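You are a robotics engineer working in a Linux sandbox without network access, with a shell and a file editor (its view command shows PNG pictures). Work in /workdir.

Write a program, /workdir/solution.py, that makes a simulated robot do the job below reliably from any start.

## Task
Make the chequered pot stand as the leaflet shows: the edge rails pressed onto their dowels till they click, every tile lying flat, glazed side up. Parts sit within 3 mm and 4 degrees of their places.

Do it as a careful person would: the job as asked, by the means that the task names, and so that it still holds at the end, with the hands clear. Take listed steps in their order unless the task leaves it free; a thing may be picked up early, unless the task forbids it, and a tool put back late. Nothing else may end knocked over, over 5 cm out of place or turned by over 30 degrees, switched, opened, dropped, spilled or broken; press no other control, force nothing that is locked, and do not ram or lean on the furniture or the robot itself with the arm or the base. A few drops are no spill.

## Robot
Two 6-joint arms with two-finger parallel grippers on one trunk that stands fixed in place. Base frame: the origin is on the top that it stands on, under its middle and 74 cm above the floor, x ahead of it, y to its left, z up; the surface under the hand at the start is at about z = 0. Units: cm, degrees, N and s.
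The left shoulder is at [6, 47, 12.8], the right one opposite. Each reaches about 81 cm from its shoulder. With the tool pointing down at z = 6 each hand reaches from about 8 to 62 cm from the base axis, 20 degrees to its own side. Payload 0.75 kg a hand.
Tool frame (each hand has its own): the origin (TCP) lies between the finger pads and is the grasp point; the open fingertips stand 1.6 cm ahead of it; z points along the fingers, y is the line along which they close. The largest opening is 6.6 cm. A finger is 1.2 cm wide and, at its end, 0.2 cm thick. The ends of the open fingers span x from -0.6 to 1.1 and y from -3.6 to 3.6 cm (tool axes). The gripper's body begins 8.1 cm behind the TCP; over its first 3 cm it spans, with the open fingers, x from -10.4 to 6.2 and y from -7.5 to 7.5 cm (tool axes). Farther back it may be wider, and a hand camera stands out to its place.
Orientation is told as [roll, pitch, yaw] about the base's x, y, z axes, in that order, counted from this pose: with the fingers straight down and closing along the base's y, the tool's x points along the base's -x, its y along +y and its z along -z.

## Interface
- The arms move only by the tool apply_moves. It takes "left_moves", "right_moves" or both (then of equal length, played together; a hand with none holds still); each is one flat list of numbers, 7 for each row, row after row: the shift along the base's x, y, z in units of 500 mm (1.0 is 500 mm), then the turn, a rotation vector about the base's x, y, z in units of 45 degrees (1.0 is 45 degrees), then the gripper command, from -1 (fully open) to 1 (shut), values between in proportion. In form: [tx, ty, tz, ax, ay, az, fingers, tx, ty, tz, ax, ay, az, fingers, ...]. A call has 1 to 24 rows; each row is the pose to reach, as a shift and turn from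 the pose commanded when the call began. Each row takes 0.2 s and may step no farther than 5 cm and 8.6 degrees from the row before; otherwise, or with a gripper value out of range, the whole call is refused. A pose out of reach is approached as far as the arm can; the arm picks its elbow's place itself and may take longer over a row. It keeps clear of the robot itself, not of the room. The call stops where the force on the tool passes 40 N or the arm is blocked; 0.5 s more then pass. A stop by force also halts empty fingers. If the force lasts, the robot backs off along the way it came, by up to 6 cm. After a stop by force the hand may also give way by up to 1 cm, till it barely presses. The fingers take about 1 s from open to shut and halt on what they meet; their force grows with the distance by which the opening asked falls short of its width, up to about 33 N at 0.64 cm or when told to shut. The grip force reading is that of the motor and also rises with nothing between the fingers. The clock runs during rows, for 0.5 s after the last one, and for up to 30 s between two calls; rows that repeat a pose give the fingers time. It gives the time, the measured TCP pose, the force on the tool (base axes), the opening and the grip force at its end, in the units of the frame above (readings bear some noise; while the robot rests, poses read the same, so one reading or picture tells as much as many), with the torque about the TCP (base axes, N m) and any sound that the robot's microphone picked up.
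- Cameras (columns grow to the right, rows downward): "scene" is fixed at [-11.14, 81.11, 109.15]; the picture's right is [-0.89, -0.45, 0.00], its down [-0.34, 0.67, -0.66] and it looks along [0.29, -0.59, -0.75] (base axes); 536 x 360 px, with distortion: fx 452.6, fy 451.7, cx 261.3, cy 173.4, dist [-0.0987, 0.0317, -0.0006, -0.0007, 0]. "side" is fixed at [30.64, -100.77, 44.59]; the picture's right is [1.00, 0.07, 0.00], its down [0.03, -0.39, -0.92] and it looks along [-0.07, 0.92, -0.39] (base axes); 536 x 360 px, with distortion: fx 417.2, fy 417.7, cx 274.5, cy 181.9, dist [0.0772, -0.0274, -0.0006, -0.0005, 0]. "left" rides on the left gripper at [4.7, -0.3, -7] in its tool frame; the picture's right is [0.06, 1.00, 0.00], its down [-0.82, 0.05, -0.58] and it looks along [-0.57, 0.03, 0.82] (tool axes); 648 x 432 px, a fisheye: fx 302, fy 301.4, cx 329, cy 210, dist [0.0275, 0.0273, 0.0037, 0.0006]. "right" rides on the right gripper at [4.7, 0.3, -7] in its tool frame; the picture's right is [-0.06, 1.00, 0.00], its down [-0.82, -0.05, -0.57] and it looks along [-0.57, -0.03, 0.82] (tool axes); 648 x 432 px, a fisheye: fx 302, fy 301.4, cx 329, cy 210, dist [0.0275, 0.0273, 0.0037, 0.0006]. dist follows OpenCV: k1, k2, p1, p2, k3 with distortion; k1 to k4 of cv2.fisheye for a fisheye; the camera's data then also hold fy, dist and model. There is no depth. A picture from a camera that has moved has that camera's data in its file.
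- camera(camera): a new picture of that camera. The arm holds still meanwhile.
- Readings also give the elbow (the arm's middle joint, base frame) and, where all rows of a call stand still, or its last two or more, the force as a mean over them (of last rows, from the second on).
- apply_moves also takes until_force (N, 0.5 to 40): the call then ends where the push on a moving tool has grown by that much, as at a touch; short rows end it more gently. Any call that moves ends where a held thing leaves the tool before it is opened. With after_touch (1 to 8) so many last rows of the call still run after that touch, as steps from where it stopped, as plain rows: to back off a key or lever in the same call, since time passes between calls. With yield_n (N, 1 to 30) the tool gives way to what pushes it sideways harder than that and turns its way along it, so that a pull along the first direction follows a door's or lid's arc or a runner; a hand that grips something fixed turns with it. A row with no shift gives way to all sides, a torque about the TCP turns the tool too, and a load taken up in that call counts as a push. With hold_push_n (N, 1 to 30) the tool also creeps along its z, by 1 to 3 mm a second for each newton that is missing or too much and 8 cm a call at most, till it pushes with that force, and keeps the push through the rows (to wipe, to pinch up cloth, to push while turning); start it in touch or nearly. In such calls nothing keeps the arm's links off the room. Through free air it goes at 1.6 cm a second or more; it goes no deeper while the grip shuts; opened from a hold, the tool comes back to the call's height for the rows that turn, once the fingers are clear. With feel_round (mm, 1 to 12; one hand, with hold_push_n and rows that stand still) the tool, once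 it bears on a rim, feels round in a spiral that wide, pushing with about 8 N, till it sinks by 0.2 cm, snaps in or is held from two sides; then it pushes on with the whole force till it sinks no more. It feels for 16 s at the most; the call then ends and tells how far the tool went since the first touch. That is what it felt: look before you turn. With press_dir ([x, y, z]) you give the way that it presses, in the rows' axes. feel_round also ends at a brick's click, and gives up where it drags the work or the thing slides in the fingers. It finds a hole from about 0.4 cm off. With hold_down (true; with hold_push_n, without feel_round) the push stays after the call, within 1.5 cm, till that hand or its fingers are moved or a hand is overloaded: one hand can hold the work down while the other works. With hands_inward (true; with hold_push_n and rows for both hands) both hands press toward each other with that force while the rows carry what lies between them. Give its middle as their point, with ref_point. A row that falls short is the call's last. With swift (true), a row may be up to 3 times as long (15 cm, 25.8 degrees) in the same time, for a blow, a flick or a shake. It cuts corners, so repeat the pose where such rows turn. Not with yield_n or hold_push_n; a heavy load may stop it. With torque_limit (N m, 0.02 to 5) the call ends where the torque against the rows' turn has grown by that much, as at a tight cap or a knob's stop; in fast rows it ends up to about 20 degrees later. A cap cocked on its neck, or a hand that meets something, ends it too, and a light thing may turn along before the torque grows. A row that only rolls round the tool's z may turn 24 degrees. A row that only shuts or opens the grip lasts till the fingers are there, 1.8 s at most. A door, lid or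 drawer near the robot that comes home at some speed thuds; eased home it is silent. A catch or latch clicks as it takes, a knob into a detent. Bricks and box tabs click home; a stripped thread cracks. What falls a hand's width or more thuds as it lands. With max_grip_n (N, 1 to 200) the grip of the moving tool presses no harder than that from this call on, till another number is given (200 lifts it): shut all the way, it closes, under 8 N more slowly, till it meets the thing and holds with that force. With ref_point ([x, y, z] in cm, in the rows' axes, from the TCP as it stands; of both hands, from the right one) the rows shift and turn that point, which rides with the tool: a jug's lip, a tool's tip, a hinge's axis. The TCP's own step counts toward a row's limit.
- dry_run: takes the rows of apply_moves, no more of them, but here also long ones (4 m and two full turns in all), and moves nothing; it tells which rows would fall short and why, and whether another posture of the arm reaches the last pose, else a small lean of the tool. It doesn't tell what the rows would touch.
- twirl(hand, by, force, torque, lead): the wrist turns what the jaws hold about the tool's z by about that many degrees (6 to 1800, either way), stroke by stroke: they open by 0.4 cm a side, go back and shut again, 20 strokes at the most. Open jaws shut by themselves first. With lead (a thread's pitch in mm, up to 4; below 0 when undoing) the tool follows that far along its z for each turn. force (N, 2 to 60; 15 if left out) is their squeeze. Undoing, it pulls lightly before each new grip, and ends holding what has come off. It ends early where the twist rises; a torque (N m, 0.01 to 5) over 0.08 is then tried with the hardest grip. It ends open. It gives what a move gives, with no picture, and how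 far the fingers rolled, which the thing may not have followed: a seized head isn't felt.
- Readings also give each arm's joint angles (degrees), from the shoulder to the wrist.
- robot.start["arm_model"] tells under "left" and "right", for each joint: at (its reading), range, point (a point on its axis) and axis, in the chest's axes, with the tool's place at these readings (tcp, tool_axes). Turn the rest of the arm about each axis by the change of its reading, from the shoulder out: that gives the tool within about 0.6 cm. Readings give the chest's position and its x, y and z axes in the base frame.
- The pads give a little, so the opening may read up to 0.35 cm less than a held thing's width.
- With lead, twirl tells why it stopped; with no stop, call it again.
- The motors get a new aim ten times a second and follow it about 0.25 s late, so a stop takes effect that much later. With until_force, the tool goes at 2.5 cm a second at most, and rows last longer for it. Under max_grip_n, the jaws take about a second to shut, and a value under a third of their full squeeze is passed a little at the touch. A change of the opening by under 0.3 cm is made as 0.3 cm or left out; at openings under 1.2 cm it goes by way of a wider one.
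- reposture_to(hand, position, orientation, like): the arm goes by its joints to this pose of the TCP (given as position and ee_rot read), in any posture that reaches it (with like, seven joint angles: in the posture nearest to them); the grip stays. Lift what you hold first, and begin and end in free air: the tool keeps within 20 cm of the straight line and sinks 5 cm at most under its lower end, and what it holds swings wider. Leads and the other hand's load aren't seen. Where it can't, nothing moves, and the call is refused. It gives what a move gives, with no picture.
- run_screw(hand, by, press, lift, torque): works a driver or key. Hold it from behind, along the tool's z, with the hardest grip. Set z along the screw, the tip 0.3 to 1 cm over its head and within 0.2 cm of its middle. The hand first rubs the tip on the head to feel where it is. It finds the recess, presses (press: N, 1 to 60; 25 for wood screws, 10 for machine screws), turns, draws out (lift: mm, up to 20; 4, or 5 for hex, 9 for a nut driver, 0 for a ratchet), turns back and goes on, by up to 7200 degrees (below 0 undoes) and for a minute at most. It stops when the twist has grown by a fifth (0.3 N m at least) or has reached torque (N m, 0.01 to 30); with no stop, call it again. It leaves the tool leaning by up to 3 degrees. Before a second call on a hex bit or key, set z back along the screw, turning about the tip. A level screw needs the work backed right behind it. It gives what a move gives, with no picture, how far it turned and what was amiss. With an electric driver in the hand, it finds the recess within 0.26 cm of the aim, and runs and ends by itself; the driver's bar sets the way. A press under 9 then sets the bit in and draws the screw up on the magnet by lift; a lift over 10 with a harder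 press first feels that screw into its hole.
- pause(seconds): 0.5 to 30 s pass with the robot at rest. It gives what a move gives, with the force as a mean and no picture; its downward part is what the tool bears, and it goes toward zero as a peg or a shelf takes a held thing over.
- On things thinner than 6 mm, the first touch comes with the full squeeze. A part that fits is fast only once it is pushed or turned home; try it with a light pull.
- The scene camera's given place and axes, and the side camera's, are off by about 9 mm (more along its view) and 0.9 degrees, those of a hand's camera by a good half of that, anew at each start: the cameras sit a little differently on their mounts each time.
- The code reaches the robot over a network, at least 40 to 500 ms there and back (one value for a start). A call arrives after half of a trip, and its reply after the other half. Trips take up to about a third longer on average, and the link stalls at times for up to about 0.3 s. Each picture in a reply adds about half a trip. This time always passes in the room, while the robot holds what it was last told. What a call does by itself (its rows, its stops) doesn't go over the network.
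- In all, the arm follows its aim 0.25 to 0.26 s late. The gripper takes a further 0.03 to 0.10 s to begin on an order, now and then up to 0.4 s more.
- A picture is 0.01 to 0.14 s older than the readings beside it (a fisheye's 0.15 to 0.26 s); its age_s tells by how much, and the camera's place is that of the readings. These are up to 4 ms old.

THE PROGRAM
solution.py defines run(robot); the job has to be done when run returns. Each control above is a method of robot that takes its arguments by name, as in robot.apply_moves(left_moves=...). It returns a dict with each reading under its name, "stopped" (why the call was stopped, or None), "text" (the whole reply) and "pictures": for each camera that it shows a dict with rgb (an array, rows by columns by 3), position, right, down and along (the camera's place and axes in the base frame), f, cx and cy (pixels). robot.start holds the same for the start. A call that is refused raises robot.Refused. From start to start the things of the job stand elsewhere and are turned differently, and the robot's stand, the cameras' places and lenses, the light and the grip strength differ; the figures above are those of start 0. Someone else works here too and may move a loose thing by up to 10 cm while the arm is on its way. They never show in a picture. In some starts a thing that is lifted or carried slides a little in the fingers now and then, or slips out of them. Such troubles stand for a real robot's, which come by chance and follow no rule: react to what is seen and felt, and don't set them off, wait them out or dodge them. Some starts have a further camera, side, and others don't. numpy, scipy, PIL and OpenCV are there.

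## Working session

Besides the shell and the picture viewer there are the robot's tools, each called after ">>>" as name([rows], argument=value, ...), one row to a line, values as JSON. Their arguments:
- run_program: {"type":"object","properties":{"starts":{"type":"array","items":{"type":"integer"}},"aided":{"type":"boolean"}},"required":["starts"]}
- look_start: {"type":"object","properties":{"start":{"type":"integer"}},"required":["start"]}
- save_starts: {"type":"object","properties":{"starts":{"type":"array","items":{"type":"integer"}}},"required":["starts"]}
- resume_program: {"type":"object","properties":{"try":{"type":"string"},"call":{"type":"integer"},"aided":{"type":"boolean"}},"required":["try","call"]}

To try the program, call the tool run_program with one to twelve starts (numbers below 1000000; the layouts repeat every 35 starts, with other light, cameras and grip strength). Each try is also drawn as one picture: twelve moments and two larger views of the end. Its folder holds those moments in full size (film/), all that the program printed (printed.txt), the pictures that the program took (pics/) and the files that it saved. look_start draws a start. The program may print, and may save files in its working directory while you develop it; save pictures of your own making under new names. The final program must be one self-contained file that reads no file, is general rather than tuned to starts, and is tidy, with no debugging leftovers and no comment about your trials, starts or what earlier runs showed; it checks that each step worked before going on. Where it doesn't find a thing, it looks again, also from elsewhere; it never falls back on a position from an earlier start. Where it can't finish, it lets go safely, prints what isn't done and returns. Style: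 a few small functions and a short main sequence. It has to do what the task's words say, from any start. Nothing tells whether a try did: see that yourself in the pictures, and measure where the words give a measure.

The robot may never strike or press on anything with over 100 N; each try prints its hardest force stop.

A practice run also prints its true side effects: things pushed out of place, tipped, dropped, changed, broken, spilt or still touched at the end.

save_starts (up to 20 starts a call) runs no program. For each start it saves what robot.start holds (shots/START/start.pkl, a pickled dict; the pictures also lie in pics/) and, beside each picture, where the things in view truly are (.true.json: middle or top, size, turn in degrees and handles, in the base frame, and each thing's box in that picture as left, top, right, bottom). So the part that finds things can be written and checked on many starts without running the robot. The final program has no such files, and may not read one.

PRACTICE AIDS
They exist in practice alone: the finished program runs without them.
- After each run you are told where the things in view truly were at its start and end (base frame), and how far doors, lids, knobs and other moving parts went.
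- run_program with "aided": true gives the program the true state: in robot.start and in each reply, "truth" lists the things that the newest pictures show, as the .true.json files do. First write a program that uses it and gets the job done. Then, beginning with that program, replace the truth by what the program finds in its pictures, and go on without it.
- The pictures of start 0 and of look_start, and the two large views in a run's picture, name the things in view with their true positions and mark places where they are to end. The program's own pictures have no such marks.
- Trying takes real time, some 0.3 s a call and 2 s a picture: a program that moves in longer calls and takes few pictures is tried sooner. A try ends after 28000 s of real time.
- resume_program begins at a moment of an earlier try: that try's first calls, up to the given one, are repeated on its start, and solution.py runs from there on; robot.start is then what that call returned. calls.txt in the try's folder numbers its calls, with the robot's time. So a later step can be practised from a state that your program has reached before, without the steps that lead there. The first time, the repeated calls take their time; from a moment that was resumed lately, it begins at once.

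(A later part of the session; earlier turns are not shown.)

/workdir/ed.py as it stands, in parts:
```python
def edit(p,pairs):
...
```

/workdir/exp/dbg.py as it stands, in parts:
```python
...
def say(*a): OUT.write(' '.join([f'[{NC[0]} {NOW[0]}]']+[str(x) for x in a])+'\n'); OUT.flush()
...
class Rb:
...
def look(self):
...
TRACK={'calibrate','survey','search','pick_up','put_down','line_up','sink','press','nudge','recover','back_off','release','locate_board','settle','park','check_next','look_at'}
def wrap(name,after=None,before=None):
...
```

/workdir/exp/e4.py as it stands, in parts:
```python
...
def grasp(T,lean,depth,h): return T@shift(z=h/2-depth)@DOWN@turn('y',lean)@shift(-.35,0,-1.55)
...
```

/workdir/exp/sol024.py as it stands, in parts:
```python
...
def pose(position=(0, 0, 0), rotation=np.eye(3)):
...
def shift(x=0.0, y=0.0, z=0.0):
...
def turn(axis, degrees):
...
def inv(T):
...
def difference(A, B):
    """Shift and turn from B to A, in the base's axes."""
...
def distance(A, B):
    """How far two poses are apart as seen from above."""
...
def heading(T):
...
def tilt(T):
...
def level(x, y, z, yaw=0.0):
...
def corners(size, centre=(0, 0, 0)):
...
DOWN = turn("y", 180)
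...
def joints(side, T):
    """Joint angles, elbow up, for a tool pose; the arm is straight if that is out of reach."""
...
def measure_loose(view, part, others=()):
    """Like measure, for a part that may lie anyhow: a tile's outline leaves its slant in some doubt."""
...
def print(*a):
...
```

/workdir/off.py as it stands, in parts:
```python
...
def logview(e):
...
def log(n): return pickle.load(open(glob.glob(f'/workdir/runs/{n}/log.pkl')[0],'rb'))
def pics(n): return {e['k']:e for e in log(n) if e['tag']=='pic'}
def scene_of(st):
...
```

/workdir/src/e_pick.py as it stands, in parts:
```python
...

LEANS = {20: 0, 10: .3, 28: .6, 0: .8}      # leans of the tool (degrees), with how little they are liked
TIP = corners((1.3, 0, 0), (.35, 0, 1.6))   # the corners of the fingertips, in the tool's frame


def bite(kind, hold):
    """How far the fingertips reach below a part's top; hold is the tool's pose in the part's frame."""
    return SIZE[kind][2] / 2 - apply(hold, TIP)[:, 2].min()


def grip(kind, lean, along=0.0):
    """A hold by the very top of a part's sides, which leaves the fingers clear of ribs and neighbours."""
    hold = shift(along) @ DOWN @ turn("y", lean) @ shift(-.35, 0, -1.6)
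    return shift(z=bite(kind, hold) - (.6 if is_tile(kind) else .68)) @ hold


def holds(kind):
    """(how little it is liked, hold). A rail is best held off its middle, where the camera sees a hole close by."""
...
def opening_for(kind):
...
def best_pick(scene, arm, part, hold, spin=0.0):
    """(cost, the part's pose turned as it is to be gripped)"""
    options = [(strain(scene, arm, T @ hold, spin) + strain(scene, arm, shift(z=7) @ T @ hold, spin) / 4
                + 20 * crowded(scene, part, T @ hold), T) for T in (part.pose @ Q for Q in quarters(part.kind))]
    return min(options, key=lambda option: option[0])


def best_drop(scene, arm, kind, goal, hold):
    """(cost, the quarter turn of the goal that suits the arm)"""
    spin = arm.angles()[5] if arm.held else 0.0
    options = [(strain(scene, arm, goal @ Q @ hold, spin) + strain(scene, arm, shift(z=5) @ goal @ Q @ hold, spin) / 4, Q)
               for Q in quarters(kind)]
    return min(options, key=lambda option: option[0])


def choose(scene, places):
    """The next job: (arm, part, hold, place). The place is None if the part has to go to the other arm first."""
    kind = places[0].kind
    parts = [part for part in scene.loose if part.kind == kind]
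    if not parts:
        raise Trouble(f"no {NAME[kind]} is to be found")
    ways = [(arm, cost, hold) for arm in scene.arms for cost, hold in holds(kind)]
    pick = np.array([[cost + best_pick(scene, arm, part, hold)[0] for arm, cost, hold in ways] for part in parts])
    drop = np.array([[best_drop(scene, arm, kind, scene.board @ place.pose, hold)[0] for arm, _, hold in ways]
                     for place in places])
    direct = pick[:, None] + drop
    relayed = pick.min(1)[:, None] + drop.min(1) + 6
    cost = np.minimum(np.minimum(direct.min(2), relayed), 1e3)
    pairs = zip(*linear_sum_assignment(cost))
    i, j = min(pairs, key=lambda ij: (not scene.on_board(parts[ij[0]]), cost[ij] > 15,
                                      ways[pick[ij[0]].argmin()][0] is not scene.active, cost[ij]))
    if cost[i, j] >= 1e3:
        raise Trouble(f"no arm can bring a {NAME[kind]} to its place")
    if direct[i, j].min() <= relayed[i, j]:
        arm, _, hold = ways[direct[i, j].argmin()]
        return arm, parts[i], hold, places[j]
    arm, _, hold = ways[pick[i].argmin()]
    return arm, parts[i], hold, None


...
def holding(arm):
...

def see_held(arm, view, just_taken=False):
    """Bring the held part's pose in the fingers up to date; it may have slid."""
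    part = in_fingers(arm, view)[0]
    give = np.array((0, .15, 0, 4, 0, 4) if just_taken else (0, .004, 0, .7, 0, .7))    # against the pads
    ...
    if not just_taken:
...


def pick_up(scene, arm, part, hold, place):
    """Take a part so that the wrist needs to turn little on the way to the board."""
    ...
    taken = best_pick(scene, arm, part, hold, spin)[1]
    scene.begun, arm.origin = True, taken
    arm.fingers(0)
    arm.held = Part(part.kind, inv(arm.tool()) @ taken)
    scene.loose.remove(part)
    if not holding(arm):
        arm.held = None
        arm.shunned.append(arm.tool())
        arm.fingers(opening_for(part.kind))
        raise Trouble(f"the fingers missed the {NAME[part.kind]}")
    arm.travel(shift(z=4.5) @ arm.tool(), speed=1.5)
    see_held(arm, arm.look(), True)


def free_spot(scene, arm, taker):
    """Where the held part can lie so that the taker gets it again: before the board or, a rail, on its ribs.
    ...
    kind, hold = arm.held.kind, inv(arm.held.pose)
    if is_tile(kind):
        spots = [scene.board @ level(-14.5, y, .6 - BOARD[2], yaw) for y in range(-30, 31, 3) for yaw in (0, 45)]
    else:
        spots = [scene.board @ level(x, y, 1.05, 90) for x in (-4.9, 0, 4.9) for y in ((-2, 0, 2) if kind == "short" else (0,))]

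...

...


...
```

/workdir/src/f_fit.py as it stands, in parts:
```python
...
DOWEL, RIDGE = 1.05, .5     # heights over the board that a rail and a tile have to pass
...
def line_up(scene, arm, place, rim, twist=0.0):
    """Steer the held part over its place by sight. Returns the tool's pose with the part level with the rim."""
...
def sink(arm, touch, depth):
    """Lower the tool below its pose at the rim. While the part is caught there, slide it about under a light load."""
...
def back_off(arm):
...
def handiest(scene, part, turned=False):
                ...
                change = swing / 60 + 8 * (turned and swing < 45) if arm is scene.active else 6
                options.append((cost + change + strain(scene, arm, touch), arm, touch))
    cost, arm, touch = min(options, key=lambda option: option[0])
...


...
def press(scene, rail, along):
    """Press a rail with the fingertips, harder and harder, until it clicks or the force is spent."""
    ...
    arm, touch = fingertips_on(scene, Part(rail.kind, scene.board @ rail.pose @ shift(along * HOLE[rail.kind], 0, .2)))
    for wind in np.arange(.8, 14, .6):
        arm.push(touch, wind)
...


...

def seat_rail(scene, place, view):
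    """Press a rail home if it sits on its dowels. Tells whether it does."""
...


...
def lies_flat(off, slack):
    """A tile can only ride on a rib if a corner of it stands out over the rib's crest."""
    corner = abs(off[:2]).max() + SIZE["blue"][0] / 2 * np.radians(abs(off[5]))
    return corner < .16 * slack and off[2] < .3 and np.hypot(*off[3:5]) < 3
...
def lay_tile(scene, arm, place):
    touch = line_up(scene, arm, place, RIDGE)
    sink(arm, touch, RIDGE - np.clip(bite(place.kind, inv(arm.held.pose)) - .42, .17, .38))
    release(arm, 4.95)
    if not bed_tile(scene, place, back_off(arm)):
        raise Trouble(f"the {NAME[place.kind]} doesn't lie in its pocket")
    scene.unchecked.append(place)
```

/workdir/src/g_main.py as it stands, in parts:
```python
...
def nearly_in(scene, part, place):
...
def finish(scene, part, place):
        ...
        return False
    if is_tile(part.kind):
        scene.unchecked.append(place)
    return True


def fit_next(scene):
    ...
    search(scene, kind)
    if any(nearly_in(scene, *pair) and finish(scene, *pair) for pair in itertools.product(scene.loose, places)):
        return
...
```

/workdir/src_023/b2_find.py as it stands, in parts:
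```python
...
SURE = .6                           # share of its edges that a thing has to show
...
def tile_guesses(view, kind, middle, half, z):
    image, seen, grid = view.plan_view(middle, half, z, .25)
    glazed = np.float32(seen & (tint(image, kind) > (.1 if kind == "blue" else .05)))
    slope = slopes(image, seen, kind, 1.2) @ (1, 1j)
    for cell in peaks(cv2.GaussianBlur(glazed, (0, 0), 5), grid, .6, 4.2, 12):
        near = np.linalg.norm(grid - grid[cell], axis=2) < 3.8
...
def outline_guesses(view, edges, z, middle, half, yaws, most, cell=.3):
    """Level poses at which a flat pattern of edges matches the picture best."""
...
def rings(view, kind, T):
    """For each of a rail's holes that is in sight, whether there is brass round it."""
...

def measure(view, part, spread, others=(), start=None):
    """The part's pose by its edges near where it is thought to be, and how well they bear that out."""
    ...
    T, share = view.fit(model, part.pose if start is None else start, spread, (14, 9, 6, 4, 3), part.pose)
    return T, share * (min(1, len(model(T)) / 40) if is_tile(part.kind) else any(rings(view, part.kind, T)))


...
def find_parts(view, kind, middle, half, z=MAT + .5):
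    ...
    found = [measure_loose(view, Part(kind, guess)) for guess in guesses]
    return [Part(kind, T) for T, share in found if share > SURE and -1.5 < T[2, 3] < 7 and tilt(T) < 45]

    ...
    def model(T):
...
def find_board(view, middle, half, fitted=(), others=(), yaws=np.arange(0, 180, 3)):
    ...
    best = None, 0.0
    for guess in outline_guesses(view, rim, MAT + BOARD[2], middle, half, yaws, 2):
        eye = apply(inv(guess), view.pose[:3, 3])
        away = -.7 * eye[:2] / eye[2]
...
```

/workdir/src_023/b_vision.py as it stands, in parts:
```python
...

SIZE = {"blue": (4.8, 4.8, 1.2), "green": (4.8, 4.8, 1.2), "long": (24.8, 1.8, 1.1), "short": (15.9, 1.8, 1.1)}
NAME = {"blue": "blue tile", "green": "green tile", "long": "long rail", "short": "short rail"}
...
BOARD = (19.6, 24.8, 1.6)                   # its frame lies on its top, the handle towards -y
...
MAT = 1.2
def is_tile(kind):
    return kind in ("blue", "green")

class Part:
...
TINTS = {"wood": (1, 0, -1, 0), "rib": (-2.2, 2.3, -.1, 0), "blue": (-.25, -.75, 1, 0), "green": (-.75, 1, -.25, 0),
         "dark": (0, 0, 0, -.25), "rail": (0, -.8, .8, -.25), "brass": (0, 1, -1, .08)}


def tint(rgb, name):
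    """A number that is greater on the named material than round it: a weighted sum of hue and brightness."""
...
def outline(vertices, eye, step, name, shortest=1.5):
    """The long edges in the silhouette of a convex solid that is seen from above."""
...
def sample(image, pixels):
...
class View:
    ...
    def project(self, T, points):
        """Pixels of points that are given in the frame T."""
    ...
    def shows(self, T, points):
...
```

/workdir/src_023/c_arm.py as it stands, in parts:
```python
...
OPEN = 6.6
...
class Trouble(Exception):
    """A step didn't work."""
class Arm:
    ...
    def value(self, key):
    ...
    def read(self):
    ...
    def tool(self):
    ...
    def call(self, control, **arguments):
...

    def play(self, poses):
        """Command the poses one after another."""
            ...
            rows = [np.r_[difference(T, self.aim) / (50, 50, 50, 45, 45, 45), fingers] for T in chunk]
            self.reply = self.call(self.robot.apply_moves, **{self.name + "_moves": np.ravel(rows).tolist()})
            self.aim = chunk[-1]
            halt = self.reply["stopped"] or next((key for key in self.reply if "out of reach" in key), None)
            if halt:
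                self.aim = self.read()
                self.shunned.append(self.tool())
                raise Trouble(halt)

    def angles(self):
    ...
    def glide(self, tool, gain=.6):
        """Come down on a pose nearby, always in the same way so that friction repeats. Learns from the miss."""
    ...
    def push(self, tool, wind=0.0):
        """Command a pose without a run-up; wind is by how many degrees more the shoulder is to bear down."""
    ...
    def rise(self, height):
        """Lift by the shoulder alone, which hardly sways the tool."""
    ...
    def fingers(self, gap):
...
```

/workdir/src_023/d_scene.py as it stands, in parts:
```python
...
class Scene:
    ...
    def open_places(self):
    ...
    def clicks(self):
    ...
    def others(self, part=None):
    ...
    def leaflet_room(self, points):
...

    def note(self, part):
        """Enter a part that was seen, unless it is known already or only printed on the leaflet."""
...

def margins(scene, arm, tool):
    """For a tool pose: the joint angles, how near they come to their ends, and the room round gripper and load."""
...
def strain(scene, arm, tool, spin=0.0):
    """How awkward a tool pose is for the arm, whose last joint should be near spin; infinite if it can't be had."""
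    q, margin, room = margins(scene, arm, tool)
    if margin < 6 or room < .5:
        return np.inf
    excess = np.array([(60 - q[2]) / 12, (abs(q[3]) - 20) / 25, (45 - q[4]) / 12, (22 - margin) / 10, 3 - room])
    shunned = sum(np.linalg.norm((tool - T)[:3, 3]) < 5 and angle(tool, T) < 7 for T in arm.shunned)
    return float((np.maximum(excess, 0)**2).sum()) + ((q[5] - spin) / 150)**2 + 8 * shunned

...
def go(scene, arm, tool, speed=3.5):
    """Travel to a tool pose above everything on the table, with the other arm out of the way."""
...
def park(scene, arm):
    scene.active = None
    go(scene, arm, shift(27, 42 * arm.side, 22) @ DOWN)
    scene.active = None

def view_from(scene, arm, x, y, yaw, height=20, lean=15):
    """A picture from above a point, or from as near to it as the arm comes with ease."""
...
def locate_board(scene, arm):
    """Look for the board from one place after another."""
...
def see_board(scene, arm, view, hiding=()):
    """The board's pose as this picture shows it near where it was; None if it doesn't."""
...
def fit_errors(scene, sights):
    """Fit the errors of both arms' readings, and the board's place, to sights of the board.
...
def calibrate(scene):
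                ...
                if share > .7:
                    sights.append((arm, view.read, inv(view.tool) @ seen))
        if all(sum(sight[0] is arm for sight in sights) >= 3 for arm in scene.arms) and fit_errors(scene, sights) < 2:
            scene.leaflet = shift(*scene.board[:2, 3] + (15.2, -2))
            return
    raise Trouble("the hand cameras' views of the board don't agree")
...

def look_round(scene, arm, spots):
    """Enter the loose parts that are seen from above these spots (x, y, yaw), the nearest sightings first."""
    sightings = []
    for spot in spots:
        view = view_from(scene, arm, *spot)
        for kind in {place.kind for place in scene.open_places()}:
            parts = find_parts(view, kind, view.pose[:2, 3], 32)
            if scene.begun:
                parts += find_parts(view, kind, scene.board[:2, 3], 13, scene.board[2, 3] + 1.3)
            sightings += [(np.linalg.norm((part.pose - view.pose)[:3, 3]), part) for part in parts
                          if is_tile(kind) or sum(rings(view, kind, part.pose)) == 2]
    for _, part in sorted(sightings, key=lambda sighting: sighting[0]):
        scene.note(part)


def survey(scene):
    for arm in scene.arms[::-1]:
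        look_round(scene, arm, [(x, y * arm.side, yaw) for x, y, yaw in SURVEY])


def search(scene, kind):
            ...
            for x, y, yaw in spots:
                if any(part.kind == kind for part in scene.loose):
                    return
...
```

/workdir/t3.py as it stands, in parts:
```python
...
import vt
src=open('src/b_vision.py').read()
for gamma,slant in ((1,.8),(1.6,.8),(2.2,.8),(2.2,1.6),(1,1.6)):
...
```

```bash
cd /workdir && python3 - <<'E'
from ed import edit
edit('b_vision.py',[
(('SIZE = {"blue"','HOLE = '),'''TILE = (4.8, 4.8, 1.2)
SIZE = {"blue": TILE, "green": TILE, "clay": TILE, "long": (24.8, 1.8, 1.1), "short": (15.9, 1.8, 1.1)}
NAME = {"blue": "blue tile", "green": "green tile", "clay": "upturned tile", "long": "long rail", "short": "short rail"}
'''),
('return kind in ("blue", "green")','return SIZE[kind] == TILE'),
('''         "dark": (0, 0, 0, -.25), "rail": (0, -.8, .8, -.25), "brass": (0, 1, -1, .08)}
''','''         "clay": (1.5, -2.25, .75, 0), "dark": (0, 0, 0, -.25), "rail": (0, -.8, .8, -.25), "brass": (0, 1, -1, .08)}
FACE = {"blue": .1, "green": .05, "clay": .15}      # the least tint of a tile's upper face
'''),
('''    if is_tile(kind):
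        return outline(corners((4.8, 4.8, .77), (0, 0, .135)), eye, step, kind)
''','''    if is_tile(kind):
        low, high = (.45, .6) if kind == "clay" else (-.25, .52)    # how far its colour covers the sides
        return outline(corners(TILE[:2] + (high - low,), (0, 0, (high + low) / 2)), eye, step, kind)
''')])
edit('b2_find.py',[
('''    glazed = np.float32(seen & (tint(image, kind) > (.1 if kind == "blue" else .05)))''','''    coloured = np.float32(seen & (tint(image, kind) > FACE[kind]))'''),
('cv2.GaussianBlur(glazed,','cv2.GaussianBlur(coloured,'),
('''def measure(view, part''','''def shows_face(view, kind, T):
    """Whether a tile's outline is filled with its colour."""
    face = np.array(list(itertools.product((-1.7, -.6, .6, 1.7), (-1.7, -.6, .6, 1.7), (.6,))))
    coloured = tint(sample(view.image, view.project(T, face)), kind) > FACE[kind]
    return (coloured & view.shows(T, face)).sum() > .3 * view.shows(T, face).sum()


def measure(view, part'''),
('''    return T, share * (min(1, len(model(T)) / 40) if is_tile(part.kind) else any(rings(view, part.kind, T)))
''','''    if is_tile(part.kind):
        return T, share * min(1, len(model(T)) / 40) * shows_face(view, part.kind, T)
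    return T, share * any(rings(view, part.kind, T))
'''),
('''    for guess in outline_guesses(view, rim, MAT + BOARD[2], middle, half, yaws, 2):
''','''    for guess in (guess for z in (0, -1.2, 1.2)
                  for guess in outline_guesses(view, rim, MAT + BOARD[2] + z, middle, half, yaws, 2)):
''')])
edit('c_arm.py',[
('''            self.reply = self.call(self.robot.apply_moves, **{self.name + "_moves": np.ravel(rows).tolist()})
            self.aim = chunk[-1]
            halt = self.reply["stopped"] or next((key for key in self.reply if "out of reach" in key), None)
            if halt:
                self.aim = self.read()
                self.shunned.append(self.tool())
                raise Trouble(halt)
''','''            self.move(chunk[-1], self.robot.apply_moves, **{self.name + "_moves": np.ravel(rows).tolist()})

    def unbend(self, tool):
        """Go to a pose by the joints, which also brings back an elbow that is stretched past straight."""
        orientation = Rotation.from_matrix((tool @ DOWN)[:3, :3]).as_euler("xyz", degrees=True)
        self.move(tool, self.robot.reposture_to, hand=self.name, position=tool[:3, 3].tolist(),
                  orientation=orientation.tolist(), like=np.insert(joints(self.side, tool), 2, 0).tolist())
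'''),
('''    def play(self, poses):''','''    def move(self, aim, control, **arguments):
        self.reply, self.aim = self.call(control, **arguments), aim
        halt = self.reply["stopped"] or next((key for key in self.reply if "out of reach" in key), None)
        if halt:
            self.aim = self.read()
            self.shunned.append(self.tool())
            raise Trouble(halt)

    def play(self, poses):''')])
edit('d_scene.py',[
(('    def note(self, part):','def margins'),'''    def note(self, part, eye):
        """Enter a part that was seen from eye, unless it is known already or only printed on the leaflet."""
        sight = part.pose[:3, 3] - eye

        def same(other):
            aside = np.linalg.norm(np.cross(other.pose[:3, 3] - eye, sight)) / np.linalg.norm(sight)
            near = distance(part.pose, other.pose) < 2.6
            return near and other in self.loose or other.kind == part.kind and aside < (1.5 if is_tile(part.kind) else 2.2)

        if not any(same(other) for other in self.others()) and self.leaflet_room(part.pose[None, :3, 3]) > 1:
            self.loose.append(part)

    def lying(self, kind):
        return [part for part in self.loose if part.kind == kind]

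    def lacks(self, kind):
        return len(self.lying(kind)) < sum(place.kind == kind for place in self.open_places())


'''),
('''    if margin < 6 or room < .5:
        return np.inf
''','''    if margin < 6 or room < -.5:
        return np.inf
'''),
('''+ ((q[5] - spin) / 150)**2 + 8 * shunned''','''+ ((q[5] - spin) / 150)**2 + 8 * shunned + 30 * (room < .5)'''),
('''    scene.active = None
    go(scene, arm, shift(27, 42 * arm.side, 22) @ DOWN)
''','''    scene.active, rest = None, shift(27, 42 * arm.side, 22) @ DOWN
    if arm.value("joint angles")[3] < 20 and arm.tool()[2, 3] > 15:
        arm.unbend(rest)
    go(scene, arm, rest)
'''),
('''                    sights.append((arm, view.read, inv(view.tool) @ seen))
        if all(sum(sight[0] is arm for sight in sights) >= 3 for arm in scene.arms) and fit_errors(scene, sights) < 2:
''','''                    sights.append((arm, view.read, inv(view.tool) @ seen))
                    misfit = fit_errors(scene, sights)
        if all(sum(sight[0] is arm for sight in sights) >= 3 for arm in scene.arms) and misfit < 2:
'''),
(('def look_round(','def survey'),'''def look_round(scene, arm, spots):
    """Enter the loose parts that are seen from above these spots (x, y, yaw), the nearest sightings first."""
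    kinds = sorted({place.kind for place in scene.open_places()})
    if scene.begun and (scene.lacks("blue") or scene.lacks("green")):
        kinds.append("clay")
    sightings = []
    for spot in spots:
        view = view_from(scene, arm, *spot)
        for kind in kinds:
            parts = find_parts(view, kind, view.pose[:2, 3], 32)
            if scene.begun:
                parts += find_parts(view, kind, scene.board[:2, 3], 13, scene.board[2, 3] + 1.3)
            sightings += [(part, view.pose[:3, 3]) for part in parts
                          if is_tile(kind) or sum(rings(view, kind, part.pose)) == 2]
    for part, eye in sorted(sightings, key=lambda sighting: np.linalg.norm(sighting[0].pose[:3, 3] - sighting[1])):
        scene.note(part, eye)


'''),
('if any(part.kind == kind for part in scene.loose):','if scene.lying(kind):')])
edit('e_pick.py',[
('LEANS = {20: 0, 10: .3, 28: .6, 0: .8}      #','LEANS = {20: 0, 14: .2, 8: .4, 28: .6, 0: .8}   #'),
('TIP = corners((1.3, 0, 0), (.35, 0, 1.6))   #','TIP = corners((1.3, 0, 0), (.35, 0, 1.6))       #'),
('''def grip(kind, lean, along=0.0):''','''def leaning(lean):
    """The tool's pose with the middle of its fingertips at the origin."""
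    return DOWN @ turn("y", lean) @ shift(*-TIP.mean(0))


def grip(kind, lean, along=0.0):'''),
('hold = shift(along) @ DOWN @ turn("y", lean) @ shift(-.35, 0, -1.6)','hold = shift(along) @ leaning(lean)'),
('''def best_drop(''','''def best_hold(scene, arm, part):
    """(cost, hold)"""
    return min(((cost + best_pick(scene, arm, part, hold)[0], hold) for cost, hold in holds(part.kind)), key=cost_of)


def best_drop('''),
('''    parts = [part for part in scene.loose if part.kind == kind]
''','''    parts = scene.lying(kind)
'''),
('''        raise Trouble(f"no arm can bring''','''        scene.loose.remove(parts[i])
        raise Trouble(f"no arm can bring'''),
('''    scene.begun, arm.origin = True, taken
    arm.fingers(0)
    arm.held = Part(part.kind, inv(arm.tool()) @ taken)
    scene.loose.remove(part)
    if not holding(arm):
        arm.held = None
        arm.shunned.append(arm.tool())
        arm.fingers(opening_for(part.kind))
        raise Trouble(f"the fingers missed the {NAME[part.kind]}")
''','''    scene.begun, arm.origin = True, taken
    scene.loose.remove(part)
    grasp(arm, part.kind, taken)
'''),
('''def see_held(''','''def grasp(arm, kind, T):
    gap = arm.gap
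    arm.fingers(0)
    arm.held = Part(kind, inv(arm.tool()) @ T)
    if not holding(arm):
        arm.held = None
        arm.shunned.append(arm.tool())
        arm.fingers(gap)
        raise Trouble(f"the fingers missed the {NAME[kind]}")


def release(arm, gap):
    arm.held = None
    arm.rise(-.6)
    arm.fingers(gap)
    arm.rise(2.2)


def see_held('''),
(('def free_spot(',None),'''# ---------------------------------------------------------------- laying a part aside, and turning a tile over

def cramped(scene, spot):
    return sum(8 * max(8.5 - distance(spot, part.pose), 0)**2 for part in scene.loose)


def free_spot(scene, arm, taker):
    """Where the held part can lie so that the taker gets it again: before the board or, a rail, on its ribs.
    If there is no room, where it came from."""
    kind, hold = arm.held.kind, inv(arm.held.pose)
    if is_tile(kind):
        spots = [scene.board @ level(-14.5, y, .6 - BOARD[2], yaw) for y in range(-30, 31, 3) for yaw in (0, 45)]
    else:
        spots = [scene.board @ level(x, y, 1.05, 90) for x in (-4.9, 0, 4.9) for y in ((-2, 0, 2) if kind == "short" else (0,))]
    cost, spot = min(((best_drop(scene, arm, kind, spot, hold)[0] + best_hold(scene, taker, Part(kind, spot))[0]
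                       + cramped(scene, spot), spot) for spot in spots), key=cost_of)
    return arm.origin if cost > 100 else spot @ best_drop(scene, arm, kind, spot, hold)[1]


def come_down(scene, arm, tool):
    go(scene, arm, shift(z=4.5) @ tool, 2.5)
    for height in (3, 1.4):
        arm.glide(shift(z=height) @ tool, .9)
    arm.glide(tool)


def put_down(scene, arm, taker):
    part = Part(arm.held.kind, free_spot(scene, arm, taker))
    come_down(scene, arm, part.pose @ inv(arm.held.pose))
    scene.loose.append(part)
    release(arm, opening_for(part.kind))


def strokes(spot):
    """Two quarter turns for a tile that lies at the spot, onto its edge and on: (hold, pose before, pose after)."""
    flat, upright = spot @ shift(z=.15), spot @ shift(z=(TILE[0] - TILE[2]) / 2)
    return (leaning(36), flat, upright @ turn("y", -90)), (leaning(-48), upright @ turn("y", 90), flat)


def turning_spot(scene, arm):
    """Where on the mat, beside the board, the arm can best turn a tile over."""
    spots = [scene.board @ level(x, y * arm.side, .6 - BOARD[2], yaw)
             for x in (-8, -4, 0, 4, 8) for y in (28, 32, 36) for yaw in range(0, 360, 15)]
    return min(spots, key=lambda spot: cramped(scene, spot) + sum(
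        strain(scene, arm, T @ hold) for hold, *poses in strokes(spot) for T in poses))


def turn_over(scene, part):
    """Bring the glaze of an upturned tile to the top, and look how it lies then."""
    _, hold, arm = min((best_hold(scene, arm, part) + (arm,) for arm in scene.arms), key=cost_of)
    pick_up(scene, arm, part, hold, None)
    spot, hold = turning_spot(scene, arm), inv(arm.held.pose)
    come_down(scene, arm, spot @ best_drop(scene, arm, part.kind, spot, hold)[1] @ hold)
    release(arm, OPEN)
    arm.origin = spot
    for hold, before, after in strokes(spot):
        come_down(scene, arm, before @ hold)
        grasp(arm, part.kind, before)
        come_down(scene, arm, after @ inv(arm.held.pose))
        release(arm, OPEN)
    look_round(scene, arm, [(*spot[:2, 3], 45)])
'''),
('''    return min(options, key=lambda option: option[0])


def best_hold''','''    return min(options, key=cost_of)


def best_hold'''),
('''    return min(options, key=lambda option: option[0])


def choose''','''    return min(options, key=cost_of)


def choose'''),
('''def bite(kind''','''def cost_of(option):
    return option[0]


def bite(kind''')])
edit('f_fit.py',[
('options.append((cost + change + strain(scene, arm, touch), arm, touch))','options.append((cost + change + max(strain(scene, arm, shift(z=z) @ touch) for z in (0, 6)), arm, touch))'),
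('min(options, key=lambda option: option[0])','min(options, key=cost_of)'),
(('    for wind in np.arange(.8, 14, .6):','def seat_rail'),'''    wind, force = .2, np.zeros(3)
    while scene.clicks() <= clicks and force[2] < 32 and np.linalg.norm(force) < 35 and wind < 14:
        wind += .6 if np.linalg.norm(force) < 27 else .3
        arm.push(touch, wind)
        force = arm.value("force")
    arm.rise(2.5)


def press_home(scene):
    """Press the rails, those near the hand first, until there have been as many clicks as there are rails."""
    rails = sorted(scene.rails(), key=lambda rail: distance(scene.board @ rail.pose, scene.active.tool()))
    for count, (along, rail) in enumerate(itertools.product((0, .6, -.6), rails)):
        if scene.clicks() >= len(rails):
            return
        if count and see_board(scene, scene.active, back_off(scene.active)) is None:
            locate_board(scene, scene.active)
        press(scene, rail, along)


'''),
('SIZE["blue"][0] / 2','TILE[0] / 2'),
('''    touch = line_up(scene, arm, place, RIDGE)
    sink(arm, touch, RIDGE - np.clip(bite(place.kind, inv(arm.held.pose)) - .42, .17, .38))
''','''    clicks, touch = scene.clicks(), line_up(scene, arm, place, RIDGE)
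    sink(arm, touch, RIDGE - np.clip(bite(place.kind, inv(arm.held.pose)) - .36, .22, .4))
'''),
('''    scene.unchecked.append(place)
''','''    scene.unchecked.append(place)
    if scene.clicks() < clicks:
        press_home(scene)
''')])
edit('g_main.py',[
('''    if any(nearly_in(''','''    if is_tile(kind) and not scene.lying(kind) and scene.lying("clay"):
        return turn_over(scene, scene.lying("clay")[0])
    if any(nearly_in(''')])
E
cat > /tmp/a.py <<'E'
exec(open('/workdir/off.py').read())
import time
from multiprocessing import Pool
P=pics('024_start16')
for k in range(128,142):
    e=P[k]; v=logview(e); print(k,[(p.pose[:3,3],round(tilt(p.pose)),round(heading(p.pose))) for p in find_parts(v,'clay',v.pose[:2,3],32)])
sc=scene_of(P[135]['scene'])
for arm in sc.arms:
    arm.held=None; t=time.time(); s=turning_spot(sc,arm); print(arm.name,s[:3,3],round(heading(s)),round(time.time()-t,1))
    for hold,*ps in strokes(s):
        for T in ps: q,m,r=margins(sc,arm,T@hold); print('  ',q.round(),round(m),round(r,1),round(strain(sc,arm,T@hold),1))
def job(f):
    out=[]
    for k,e in pics(f.split('/')[1]).items():
        if e['where'].startswith(('survey','recover','search')) and '16' not in f:
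            v=logview(e)
            for z,m,h in ((1.7,v.pose[:2,3],32),(4.1,e['scene']['board'][:2,3],13)):
                out+=[(f,k,p.pose[:3,3]) for p in find_parts(v,'clay',m,h,z)]
    return out
print(sum(Pool(2).map(job,sorted(glob.glob('runs/02[34]_start*/log.pkl'))),[]))
E
python3 /tmp/a.py
```

```text
128 []
129 []
130 [(array([22.07,  1.03,  1.72]), 2, 12)]
131 [(array([22.39,  1.13,  1.76]), 2, 12)]
132 [(array([22.12,  1.06,  1.78]), 2, 12)]
133 [(array([22.7 ,  0.98,  1.45]), 1, 12)]
134 [(array([22.54,  0.92,  1.96]), 5, 11)]
135 [(array([22.37,  1.02,  1.85]), 8, 13)]
136 [(array([22.47,  0.94,  1.82]), 4, 11)]
137 []
138 []
139 []
140 []
141 [(array([21.98,  1.15,  1.12]), 1, 12)]
right [ 29.65 -40.99   1.8 ] -89 0.2
   [-14.   1. 142.  36.  58.  44.] 36 0.5 36.9
   [ 47.  17. 125. -41.  85. 153.] 22 1.6 3.8
   [-17.   1. 141.  39.  65.  41.] 37 0.6 6.3
   [ 45.  16. 127. -40.  78. 152.] 23 1.1 5.3
left [28.07 30.99  1.8 ] -134 0.2
   [ 62.   6. 134. -39.  60. -43.] 44 0.5 37.0
   [   5.   18.  122.   41.   82. -147.] 28 1.6 3.7
   [ 66.   6. 133. -41.  66. -39.] 45 0.6 6.5
   [   7.   16.  124.   39.   76. -146.] 29 1.1 5.2
[('runs/023_start7/log.pkl', 12, array([41.78, 23.12,  1.11])), ('runs/024_start15/log.pkl', 10, array([41.29, 20.18,  1.26])), ('runs/024_start19/log.pkl', 58, array([48.15, 12.26,  0.93])), ('runs/024_start19/log.pkl', 58, array([48.02, 16.23,  1.04])), ('runs/024_start7/log.pkl', 12, array([41.84, 22.96,  1.05]))]
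```

```bash
cd /workdir && cat > /tmp/a.py <<'E'
exec(open('/workdir/off.py').read())
face = np.array(list(itertools.product((-1.7, -.6, .6, 1.7), (-1.7, -.6, .6, 1.7), (.6,))))
for run,ks in (('023_start7',[12]),('024_start15',[10]),('024_start19',[58]),('024_start16',range(130,142))):
    P=pics(run)
    for k in ks:
        e=P[k]; v=logview(e)
        for p in find_parts(v,'clay',v.pose[:2,3],32):
            T,sh=measure_loose(v,p); c=sample(v.image,v.project(T,face)); t=tint(c,'clay'); s=v.shows(T,face)
            print(run,k,T[:3,3],round(sh,2),'frac',round((t[s]>.15).mean(),2),np.percentile(t[s],[10,50,90]),np.median(c,0).ravel())
E
python3 /tmp/a.py
```

```text
023_start7 12 [41.85 23.21  1.05] 0.7 frac 0.91 [0.15 0.17 0.2 ] [84.97 57.47 44.9 ]
024_start15 10 [41.35 20.19  1.22] 0.68 frac 0.94 [0.16 0.16 0.18] [91.1  59.78 43.89]
024_start19 58 [48.35 12.34  0.75] 0.76 frac 0.88 [0.15 0.18 0.2 ] [128.03  82.08  59.93]
024_start19 58 [48.03 16.25  1.03] 0.66 frac 0.56 [0.12 0.16 0.18] [124.28  81.27  56.12]
024_start16 130 [22.08  1.03  1.73] 1.0 frac 1.0 [0.17 0.18 0.2 ] [162.62 101.36  73.69]
024_start16 131 [22.4   1.13  1.76] 0.93 frac 1.0 [0.18 0.18 0.19] [154.71  95.54  71.38]
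024_start16 132 [22.12  1.06  1.78] 1.0 frac 1.0 [0.18 0.18 0.2 ] [175.83 109.    80.61]
024_start16 133 [22.7   0.98  1.45] 1.0 frac 1.0 [0.2  0.2  0.21] [222.87 136.54  97.55]
024_start16 134 [22.55  0.92  1.99] 1.0 frac 1.0 [0.2  0.2  0.21] [183.34 111.82  77.15]
024_start16 135 [22.37  1.02  1.87] 1.0 frac 1.0 [0.19 0.2  0.21] [144.48  90.88  71.52]
024_start16 136 [22.47  0.94  1.83] 1.0 frac 1.0 [0.19 0.19 0.2 ] [188.64 116.94  81.28]
024_start16 141 [21.93  1.16  1.04] 0.97 frac 1.0 [0.2  0.2  0.21] [194.64 118.7   82.58]
```

```bash
cd /workdir && python3 - <<'E'
from ed import edit
edit('b_vision.py',[('"clay": .15}      #','"clay": .135}     #')])
edit('b2_find.py',[('''    return [Part(kind, T) for T, share in found if share > SURE and''','''    least = .8 if kind == "clay" else SURE      # the wood comes close to its colour
    return [Part(kind, T) for T, share in found if share > least and''')])
edit('e_pick.py',[('leaning(36)','leaning(35)')])
E
cat >> exp/dbg.py <<'E'
def tiles_near(x,y): return [(t['name'][:5],t['centre'],t['yaw'],t['tilt']) for t in TRUTH[0] or [] if np.hypot(t['centre'][0]-x,t['centre'][1]-y)<7]
wrap('turn_over',lambda r,s,p:say('  TURNED',s.active.origin[:2,3],tiles_near(*s.active.origin[:2,3]),[(q.kind,q.pose[:3,3]) for q in s.loose if distance(q.pose,s.active.origin)<7]),before=lambda s,p:say('TURN',p.kind,p.pose[:3,3]))
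TRACK|={'turn_over','come_down'}
_rp=lambda s,**k:(lambda R:(say('REPOSTURE',k,R['text'][:600].replace('\n',' | ')),R)[1])(s.r.reposture_to(**k))
Rb.reposture_to=_rp
E
cat > exp/e7.py <<'E'
TODO=[1,-1]
def assemble(scene):
    scene.begun=True
    if scene.lying('clay'): turn_over(scene,scene.lying('clay')[0]); return True
    if not TODO: return False
    side=TODO.pop()
    turn_over(scene,min([p for p in scene.loose if is_tile(p.kind)],key=lambda p:distance(p.pose,shift(30,30*side)@scene.board@shift(-37))))
    return True
_cd=come_down
def come_down(scene,arm,tool):
    _cd(scene,arm,tool); say('   down',difference(arm.tool(),tool),arm.value('force')); arm.look()
E
./mk.sh exp/dbg.py exp/e7.py
```

```text
1636 solution.py
```

>>> run_program(starts=[9,33,7,3], aided=true)

```text
start 9: the program ran to its end; ended at 674 s after 321 calls; force stops 0; side effects: none; picture: runs/025_start9/film.png
truly, at the start (base frame, cm): blue tile middle [16.2, 19.6, 1.2], turned -36.0 degrees; green tile middle [35.4, 35.7, 1.8], turned -8.0 degrees; blue tile middle [21.3, -10.3, 1.8], turned 73.0 degrees; green tile middle [21.2, -21.0, 1.8], turned -74.0 degrees; blue tile middle [34.5, 23.8, 1.8], turned -16.0 degrees; green tile middle [32.5, -41.0, 1.8], turned 177.0 degrees; blue tile middle [42.1, -50.4, 1.7], turned 9.0 degrees; green tile middle [16.5, 9.8, 1.3], turned 66.0 degrees; blue tile middle [32.5, 15.5, 1.8], turned -91.0 degrees; green tile middle [32.5, -29.5, 1.8], turned -92.0 degrees; blue tile middle [25.2, -34.2, 1.8], turned 30.0 degrees; green tile middle [17.3, 32.3, 1.3], turned 177.0 degrees; long edge rail middle [41.5, 22.8, 1.8], turned -90.0 degrees; long edge rail middle [47.0, 22.8, 1.8], turned -90.0 degrees;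 short edge rail middle [41.5, -37.0, 1.8], turned 0.0 degrees; short edge rail middle [47.0, -37.0, 1.8], turned 0.0 degrees
truly, at the end (base frame, cm): blue tile middle [16.2, 19.6, 1.2], turned -36.0 degrees; green tile middle [35.4, 35.7, 1.8], turned -8.0 degrees; blue tile middle [21.3, -10.3, 1.8], turned 73.0 degrees; green tile middle [21.2, -21.0, 1.8], turned -74.0 degrees; blue tile middle [28.9, 26.8, 1.8], turned -60.0 degrees; green tile middle [32.9, -41.0, 1.8], turned -170.0 degrees; blue tile middle [42.1, -50.5, 1.6], turned 8.0 degrees; green tile middle [16.5, 9.8, 1.3], turned 66.0 degrees; blue tile middle [32.5, 15.5, 1.8], turned -91.0 degrees; green tile middle [32.5, -29.5, 1.8], turned -92.0 degrees; blue tile middle [27.6, -34.5, 1.8], turned 31.0 degrees; green tile middle [17.3, 32.3, 1.3], turned 177.0 degrees; long edge rail middle [41.5, 22.8, 1.8], turned -90.0 degrees; long edge rail middle [47.0, 22.8, 1.8], turned -90.0 degrees; short edge rail middle [41.5, -37.0, 1.8], turned 0.0 degrees; short edge rail middle [47.0, -37.0, 1.8], turned 0.0 degrees

start 33: the program ran to its end; ended at 478 s after 237 calls; force stops 0; side effects: none; picture: runs/025_start33/film.png
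truly, at the start (base frame, cm): blue tile middle [14.5, 30.6, 0.6], turned -122.0 degrees; green tile middle [34.0, 49.8, 1.8], turned 99.0 degrees; blue tile middle [5.8, -12.7, 0.6], turned 134.0 degrees; green tile middle [30.3, -34.2, 1.8], turned 24.0 degrees; blue tile middle [52.1, 34.1, 1.4], turned -88.0 degrees; green tile middle [52.4, -29.9, 1.4], turned -87.0 degrees; blue tile middle [42.1, -34.6, 1.8], turned -66.0 degrees; green tile middle [18.0, 17.4, 1.5], turned 133.0 degrees; blue tile middle [32.5, 30.5, 1.8], turned -91.0 degrees; green tile middle [32.5, -14.5, 1.8], turned -92.0 degrees; blue tile middle [12.0, -23.7, 0.6], turned -141.0 degrees; green tile middle [24.1, 52.5, 1.4], turned 149.0 degrees; long edge rail middle [41.5, 37.8, 1.8], turned -90.0 degrees; long edge rail middle [47.0, 37.8, 1.8], turned -90.0 degrees; short edge rail middle [41.5, -22.0, 1.8], turned 0.0 degrees; short edge rail middle [47.0, -22.0, 1.8], turned 0.0 degrees
truly, at the end (base frame, cm): blue tile middle [14.5, 30.6, 0.6], turned -122.0 degrees; green tile middle [34.0, 49.8, 1.8], turned 99.0 degrees; blue tile middle [5.8, -12.7, 0.6], turned 134.0 degrees; green tile middle [30.3, -34.2, 1.8], turned 24.0 degrees; blue tile middle [52.1, 34.1, 1.4], turned -88.0 degrees; green tile middle [52.4, -29.9, 1.4], turned -87.0 degrees; blue tile middle [42.1, -34.6, 1.8], turned -66.0 degrees; green tile middle [18.0, 17.4, 1.5], turned 133.0 degrees; blue tile middle [29.2, 42.4, 1.8], turned -105.0 degrees; green tile middle [28.9, -25.5, 1.8], turned -59.0 degrees; blue tile middle [12.0, -23.7, 0.6], turned -141.0 degrees; green tile middle [24.1, 52.6, 1.4], turned 149.0 degrees; long edge rail middle [41.5, 37.8, 1.8], turned -90.0 degrees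; long edge rail middle [47.0, 37.8, 1.8], turned -90.0 degrees; short edge rail middle [41.5, -22.0, 1.8], turned 0.0 degrees; short edge rail middle [47.0, -22.0, 1.8], turned 0.0 degrees

start 7: the program ran to its end; ended at 387 s after 191 calls; force stops 0; side effects: none; picture: runs/025_start7/film.png
truly, at the start (base frame, cm): blue tile middle [18.5, 33.7, 1.7], turned 137.0 degrees; green tile middle [34.8, 42.5, 1.8], turned -34.0 degrees; blue tile middle [16.3, -13.1, 1.2], turned 109.0 degrees; green tile middle [15.0, -22.5, 0.6], turned 6.0 degrees; blue tile middle [32.5, 33.5, 1.8], turned -87.0 degrees; green tile middle [32.5, -35.5, 1.8], turned -89.0 degrees; blue tile middle [35.2, -26.6, 1.8], turned 77.0 degrees; green tile middle [25.0, 43.5, 1.8], turned -155.0 degrees; blue tile middle [32.5, 25.5, 1.8], turned -91.0 degrees; green tile middle [32.5, -19.5, 1.8], turned -92.0 degrees; blue tile middle [20.6, -40.5, 1.7], turned -108.0 degrees; green tile middle [20.9, 15.7, 1.8], turned -125.0 degrees; long edge rail middle [41.5, 32.8, 1.8], turned -90.0 degrees; long edge rail middle [47.0, 32.8, 1.8], turned -90.0 degrees; short edge rail middle [41.5, -27.0, 1.8], turned 0.0 degrees; short edge rail middle [47.0, -27.0, 1.8], turned 0.0 degrees
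truly, at the end (base frame, cm): blue tile middle [18.4, 33.7, 1.6], turned 137.0 degrees; green tile middle [34.8, 42.5, 1.8], turned -34.0 degrees; blue tile middle [16.3, -13.1, 1.2], turned 109.0 degrees; green tile middle [15.0, -22.5, 0.6], turned 6.0 degrees; blue tile middle [28.7, 33.0, 1.8], turned -45.0 degrees; green tile middle [32.5, -35.5, 1.8], turned -89.0 degrees; blue tile middle [29.6, -27.1, 1.8], turned 135.0 degrees; green tile middle [25.0, 43.5, 1.8], turned -155.0 degrees; blue tile middle [32.5, 25.5, 1.8], turned -91.0 degrees; green tile middle [32.5, -19.5, 1.8], turned -92.0 degrees; blue tile middle [20.6, -40.5, 1.6], turned -107.0 degrees; green tile middle [20.9, 15.7, 1.8], turned -125.0 degrees; long edge rail middle [41.5, 32.8, 1.8], turned -90.0 degrees; long edge rail middle [47.0, 32.8, 1.8], turned -90.0 degrees; short edge rail middle [41.5, -27.0, 1.8], turned 0.0 degrees; short edge rail middle [47.0, -27.0, 1.8], turned 0.0 degrees

start 3: the program ran to its end; ended at 524 s after 243 calls; force stops 0; side effects: none; picture: runs/025_start3/film.png
truly, at the start (base frame, cm): blue tile middle [20.5, 23.0, 1.8], turned 122.0 degrees; green tile middle [32.5, 31.5, 1.8], turned -86.0 degrees; blue tile middle [11.7, 1.0, 0.6], turned 115.0 degrees; green tile middle [20.9, -28.9, 1.8], turned -78.0 degrees; blue tile middle [32.5, 23.5, 1.8], turned -87.0 degrees; green tile middle [34.5, -49.8, 1.8], turned -132.0 degrees; blue tile middle [33.7, -42.3, 1.8], turned 83.0 degrees; green tile middle [12.2, 9.8, 0.6], turned 165.0 degrees; blue tile middle [36.1, 16.4, 1.8], turned -86.0 degrees; green tile middle [32.5, -29.5, 1.8], turned -92.0 degrees; blue tile middle [23.7, -46.8, 1.8], turned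 -31.0 degrees; green tile middle [19.9, 34.4, 1.8], turned -89.0 degrees; long edge rail middle [41.5, 22.8, 1.8], turned -90.0 degrees; long edge rail middle [47.0, 22.8, 1.8], turned -90.0 degrees; short edge rail middle [41.5, -37.0, 1.8], turned 0.0 degrees; short edge rail middle [47.0, -37.0, 1.8], turned 0.0 degrees
truly, at the end (base frame, cm): blue tile middle [20.5, 23.0, 1.8], turned 122.0 degrees; green tile middle [32.5, 31.5, 1.8], turned -86.0 degrees; blue tile middle [11.7, 1.0, 0.6], turned 115.0 degrees; green tile middle [20.9, -28.9, 1.8], turned -78.0 degrees; blue tile middle [28.9, 23.0, 1.8], turned -60.0 degrees; green tile middle [34.5, -49.8, 1.8], turned -132.0 degrees; blue tile middle [33.7, -42.3, 1.8], turned 83.0 degrees; green tile middle [12.2, 9.8, 0.6], turned 165.0 degrees; blue tile middle [36.1, 16.4, 1.8], turned -86.0 degrees; green tile middle [29.0, -33.1, 1.8], turned -60.0 degrees; blue tile middle [23.7, -46.8, 1.8], turned -31.0 degrees; green tile middle [19.9, 34.4, 1.8], turned -89.0 degrees; long edge rail middle [41.5, 22.8, 1.8], turned -90.0 degrees; long edge rail middle [47.0, 22.8, 1.8], turned -90.0 degrees; short edge rail middle [41.5, -37.0, 1.8], turned 0.0 degrees; short edge rail middle [47.0, -37.0, 1.8], turned 0.0 degrees
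```

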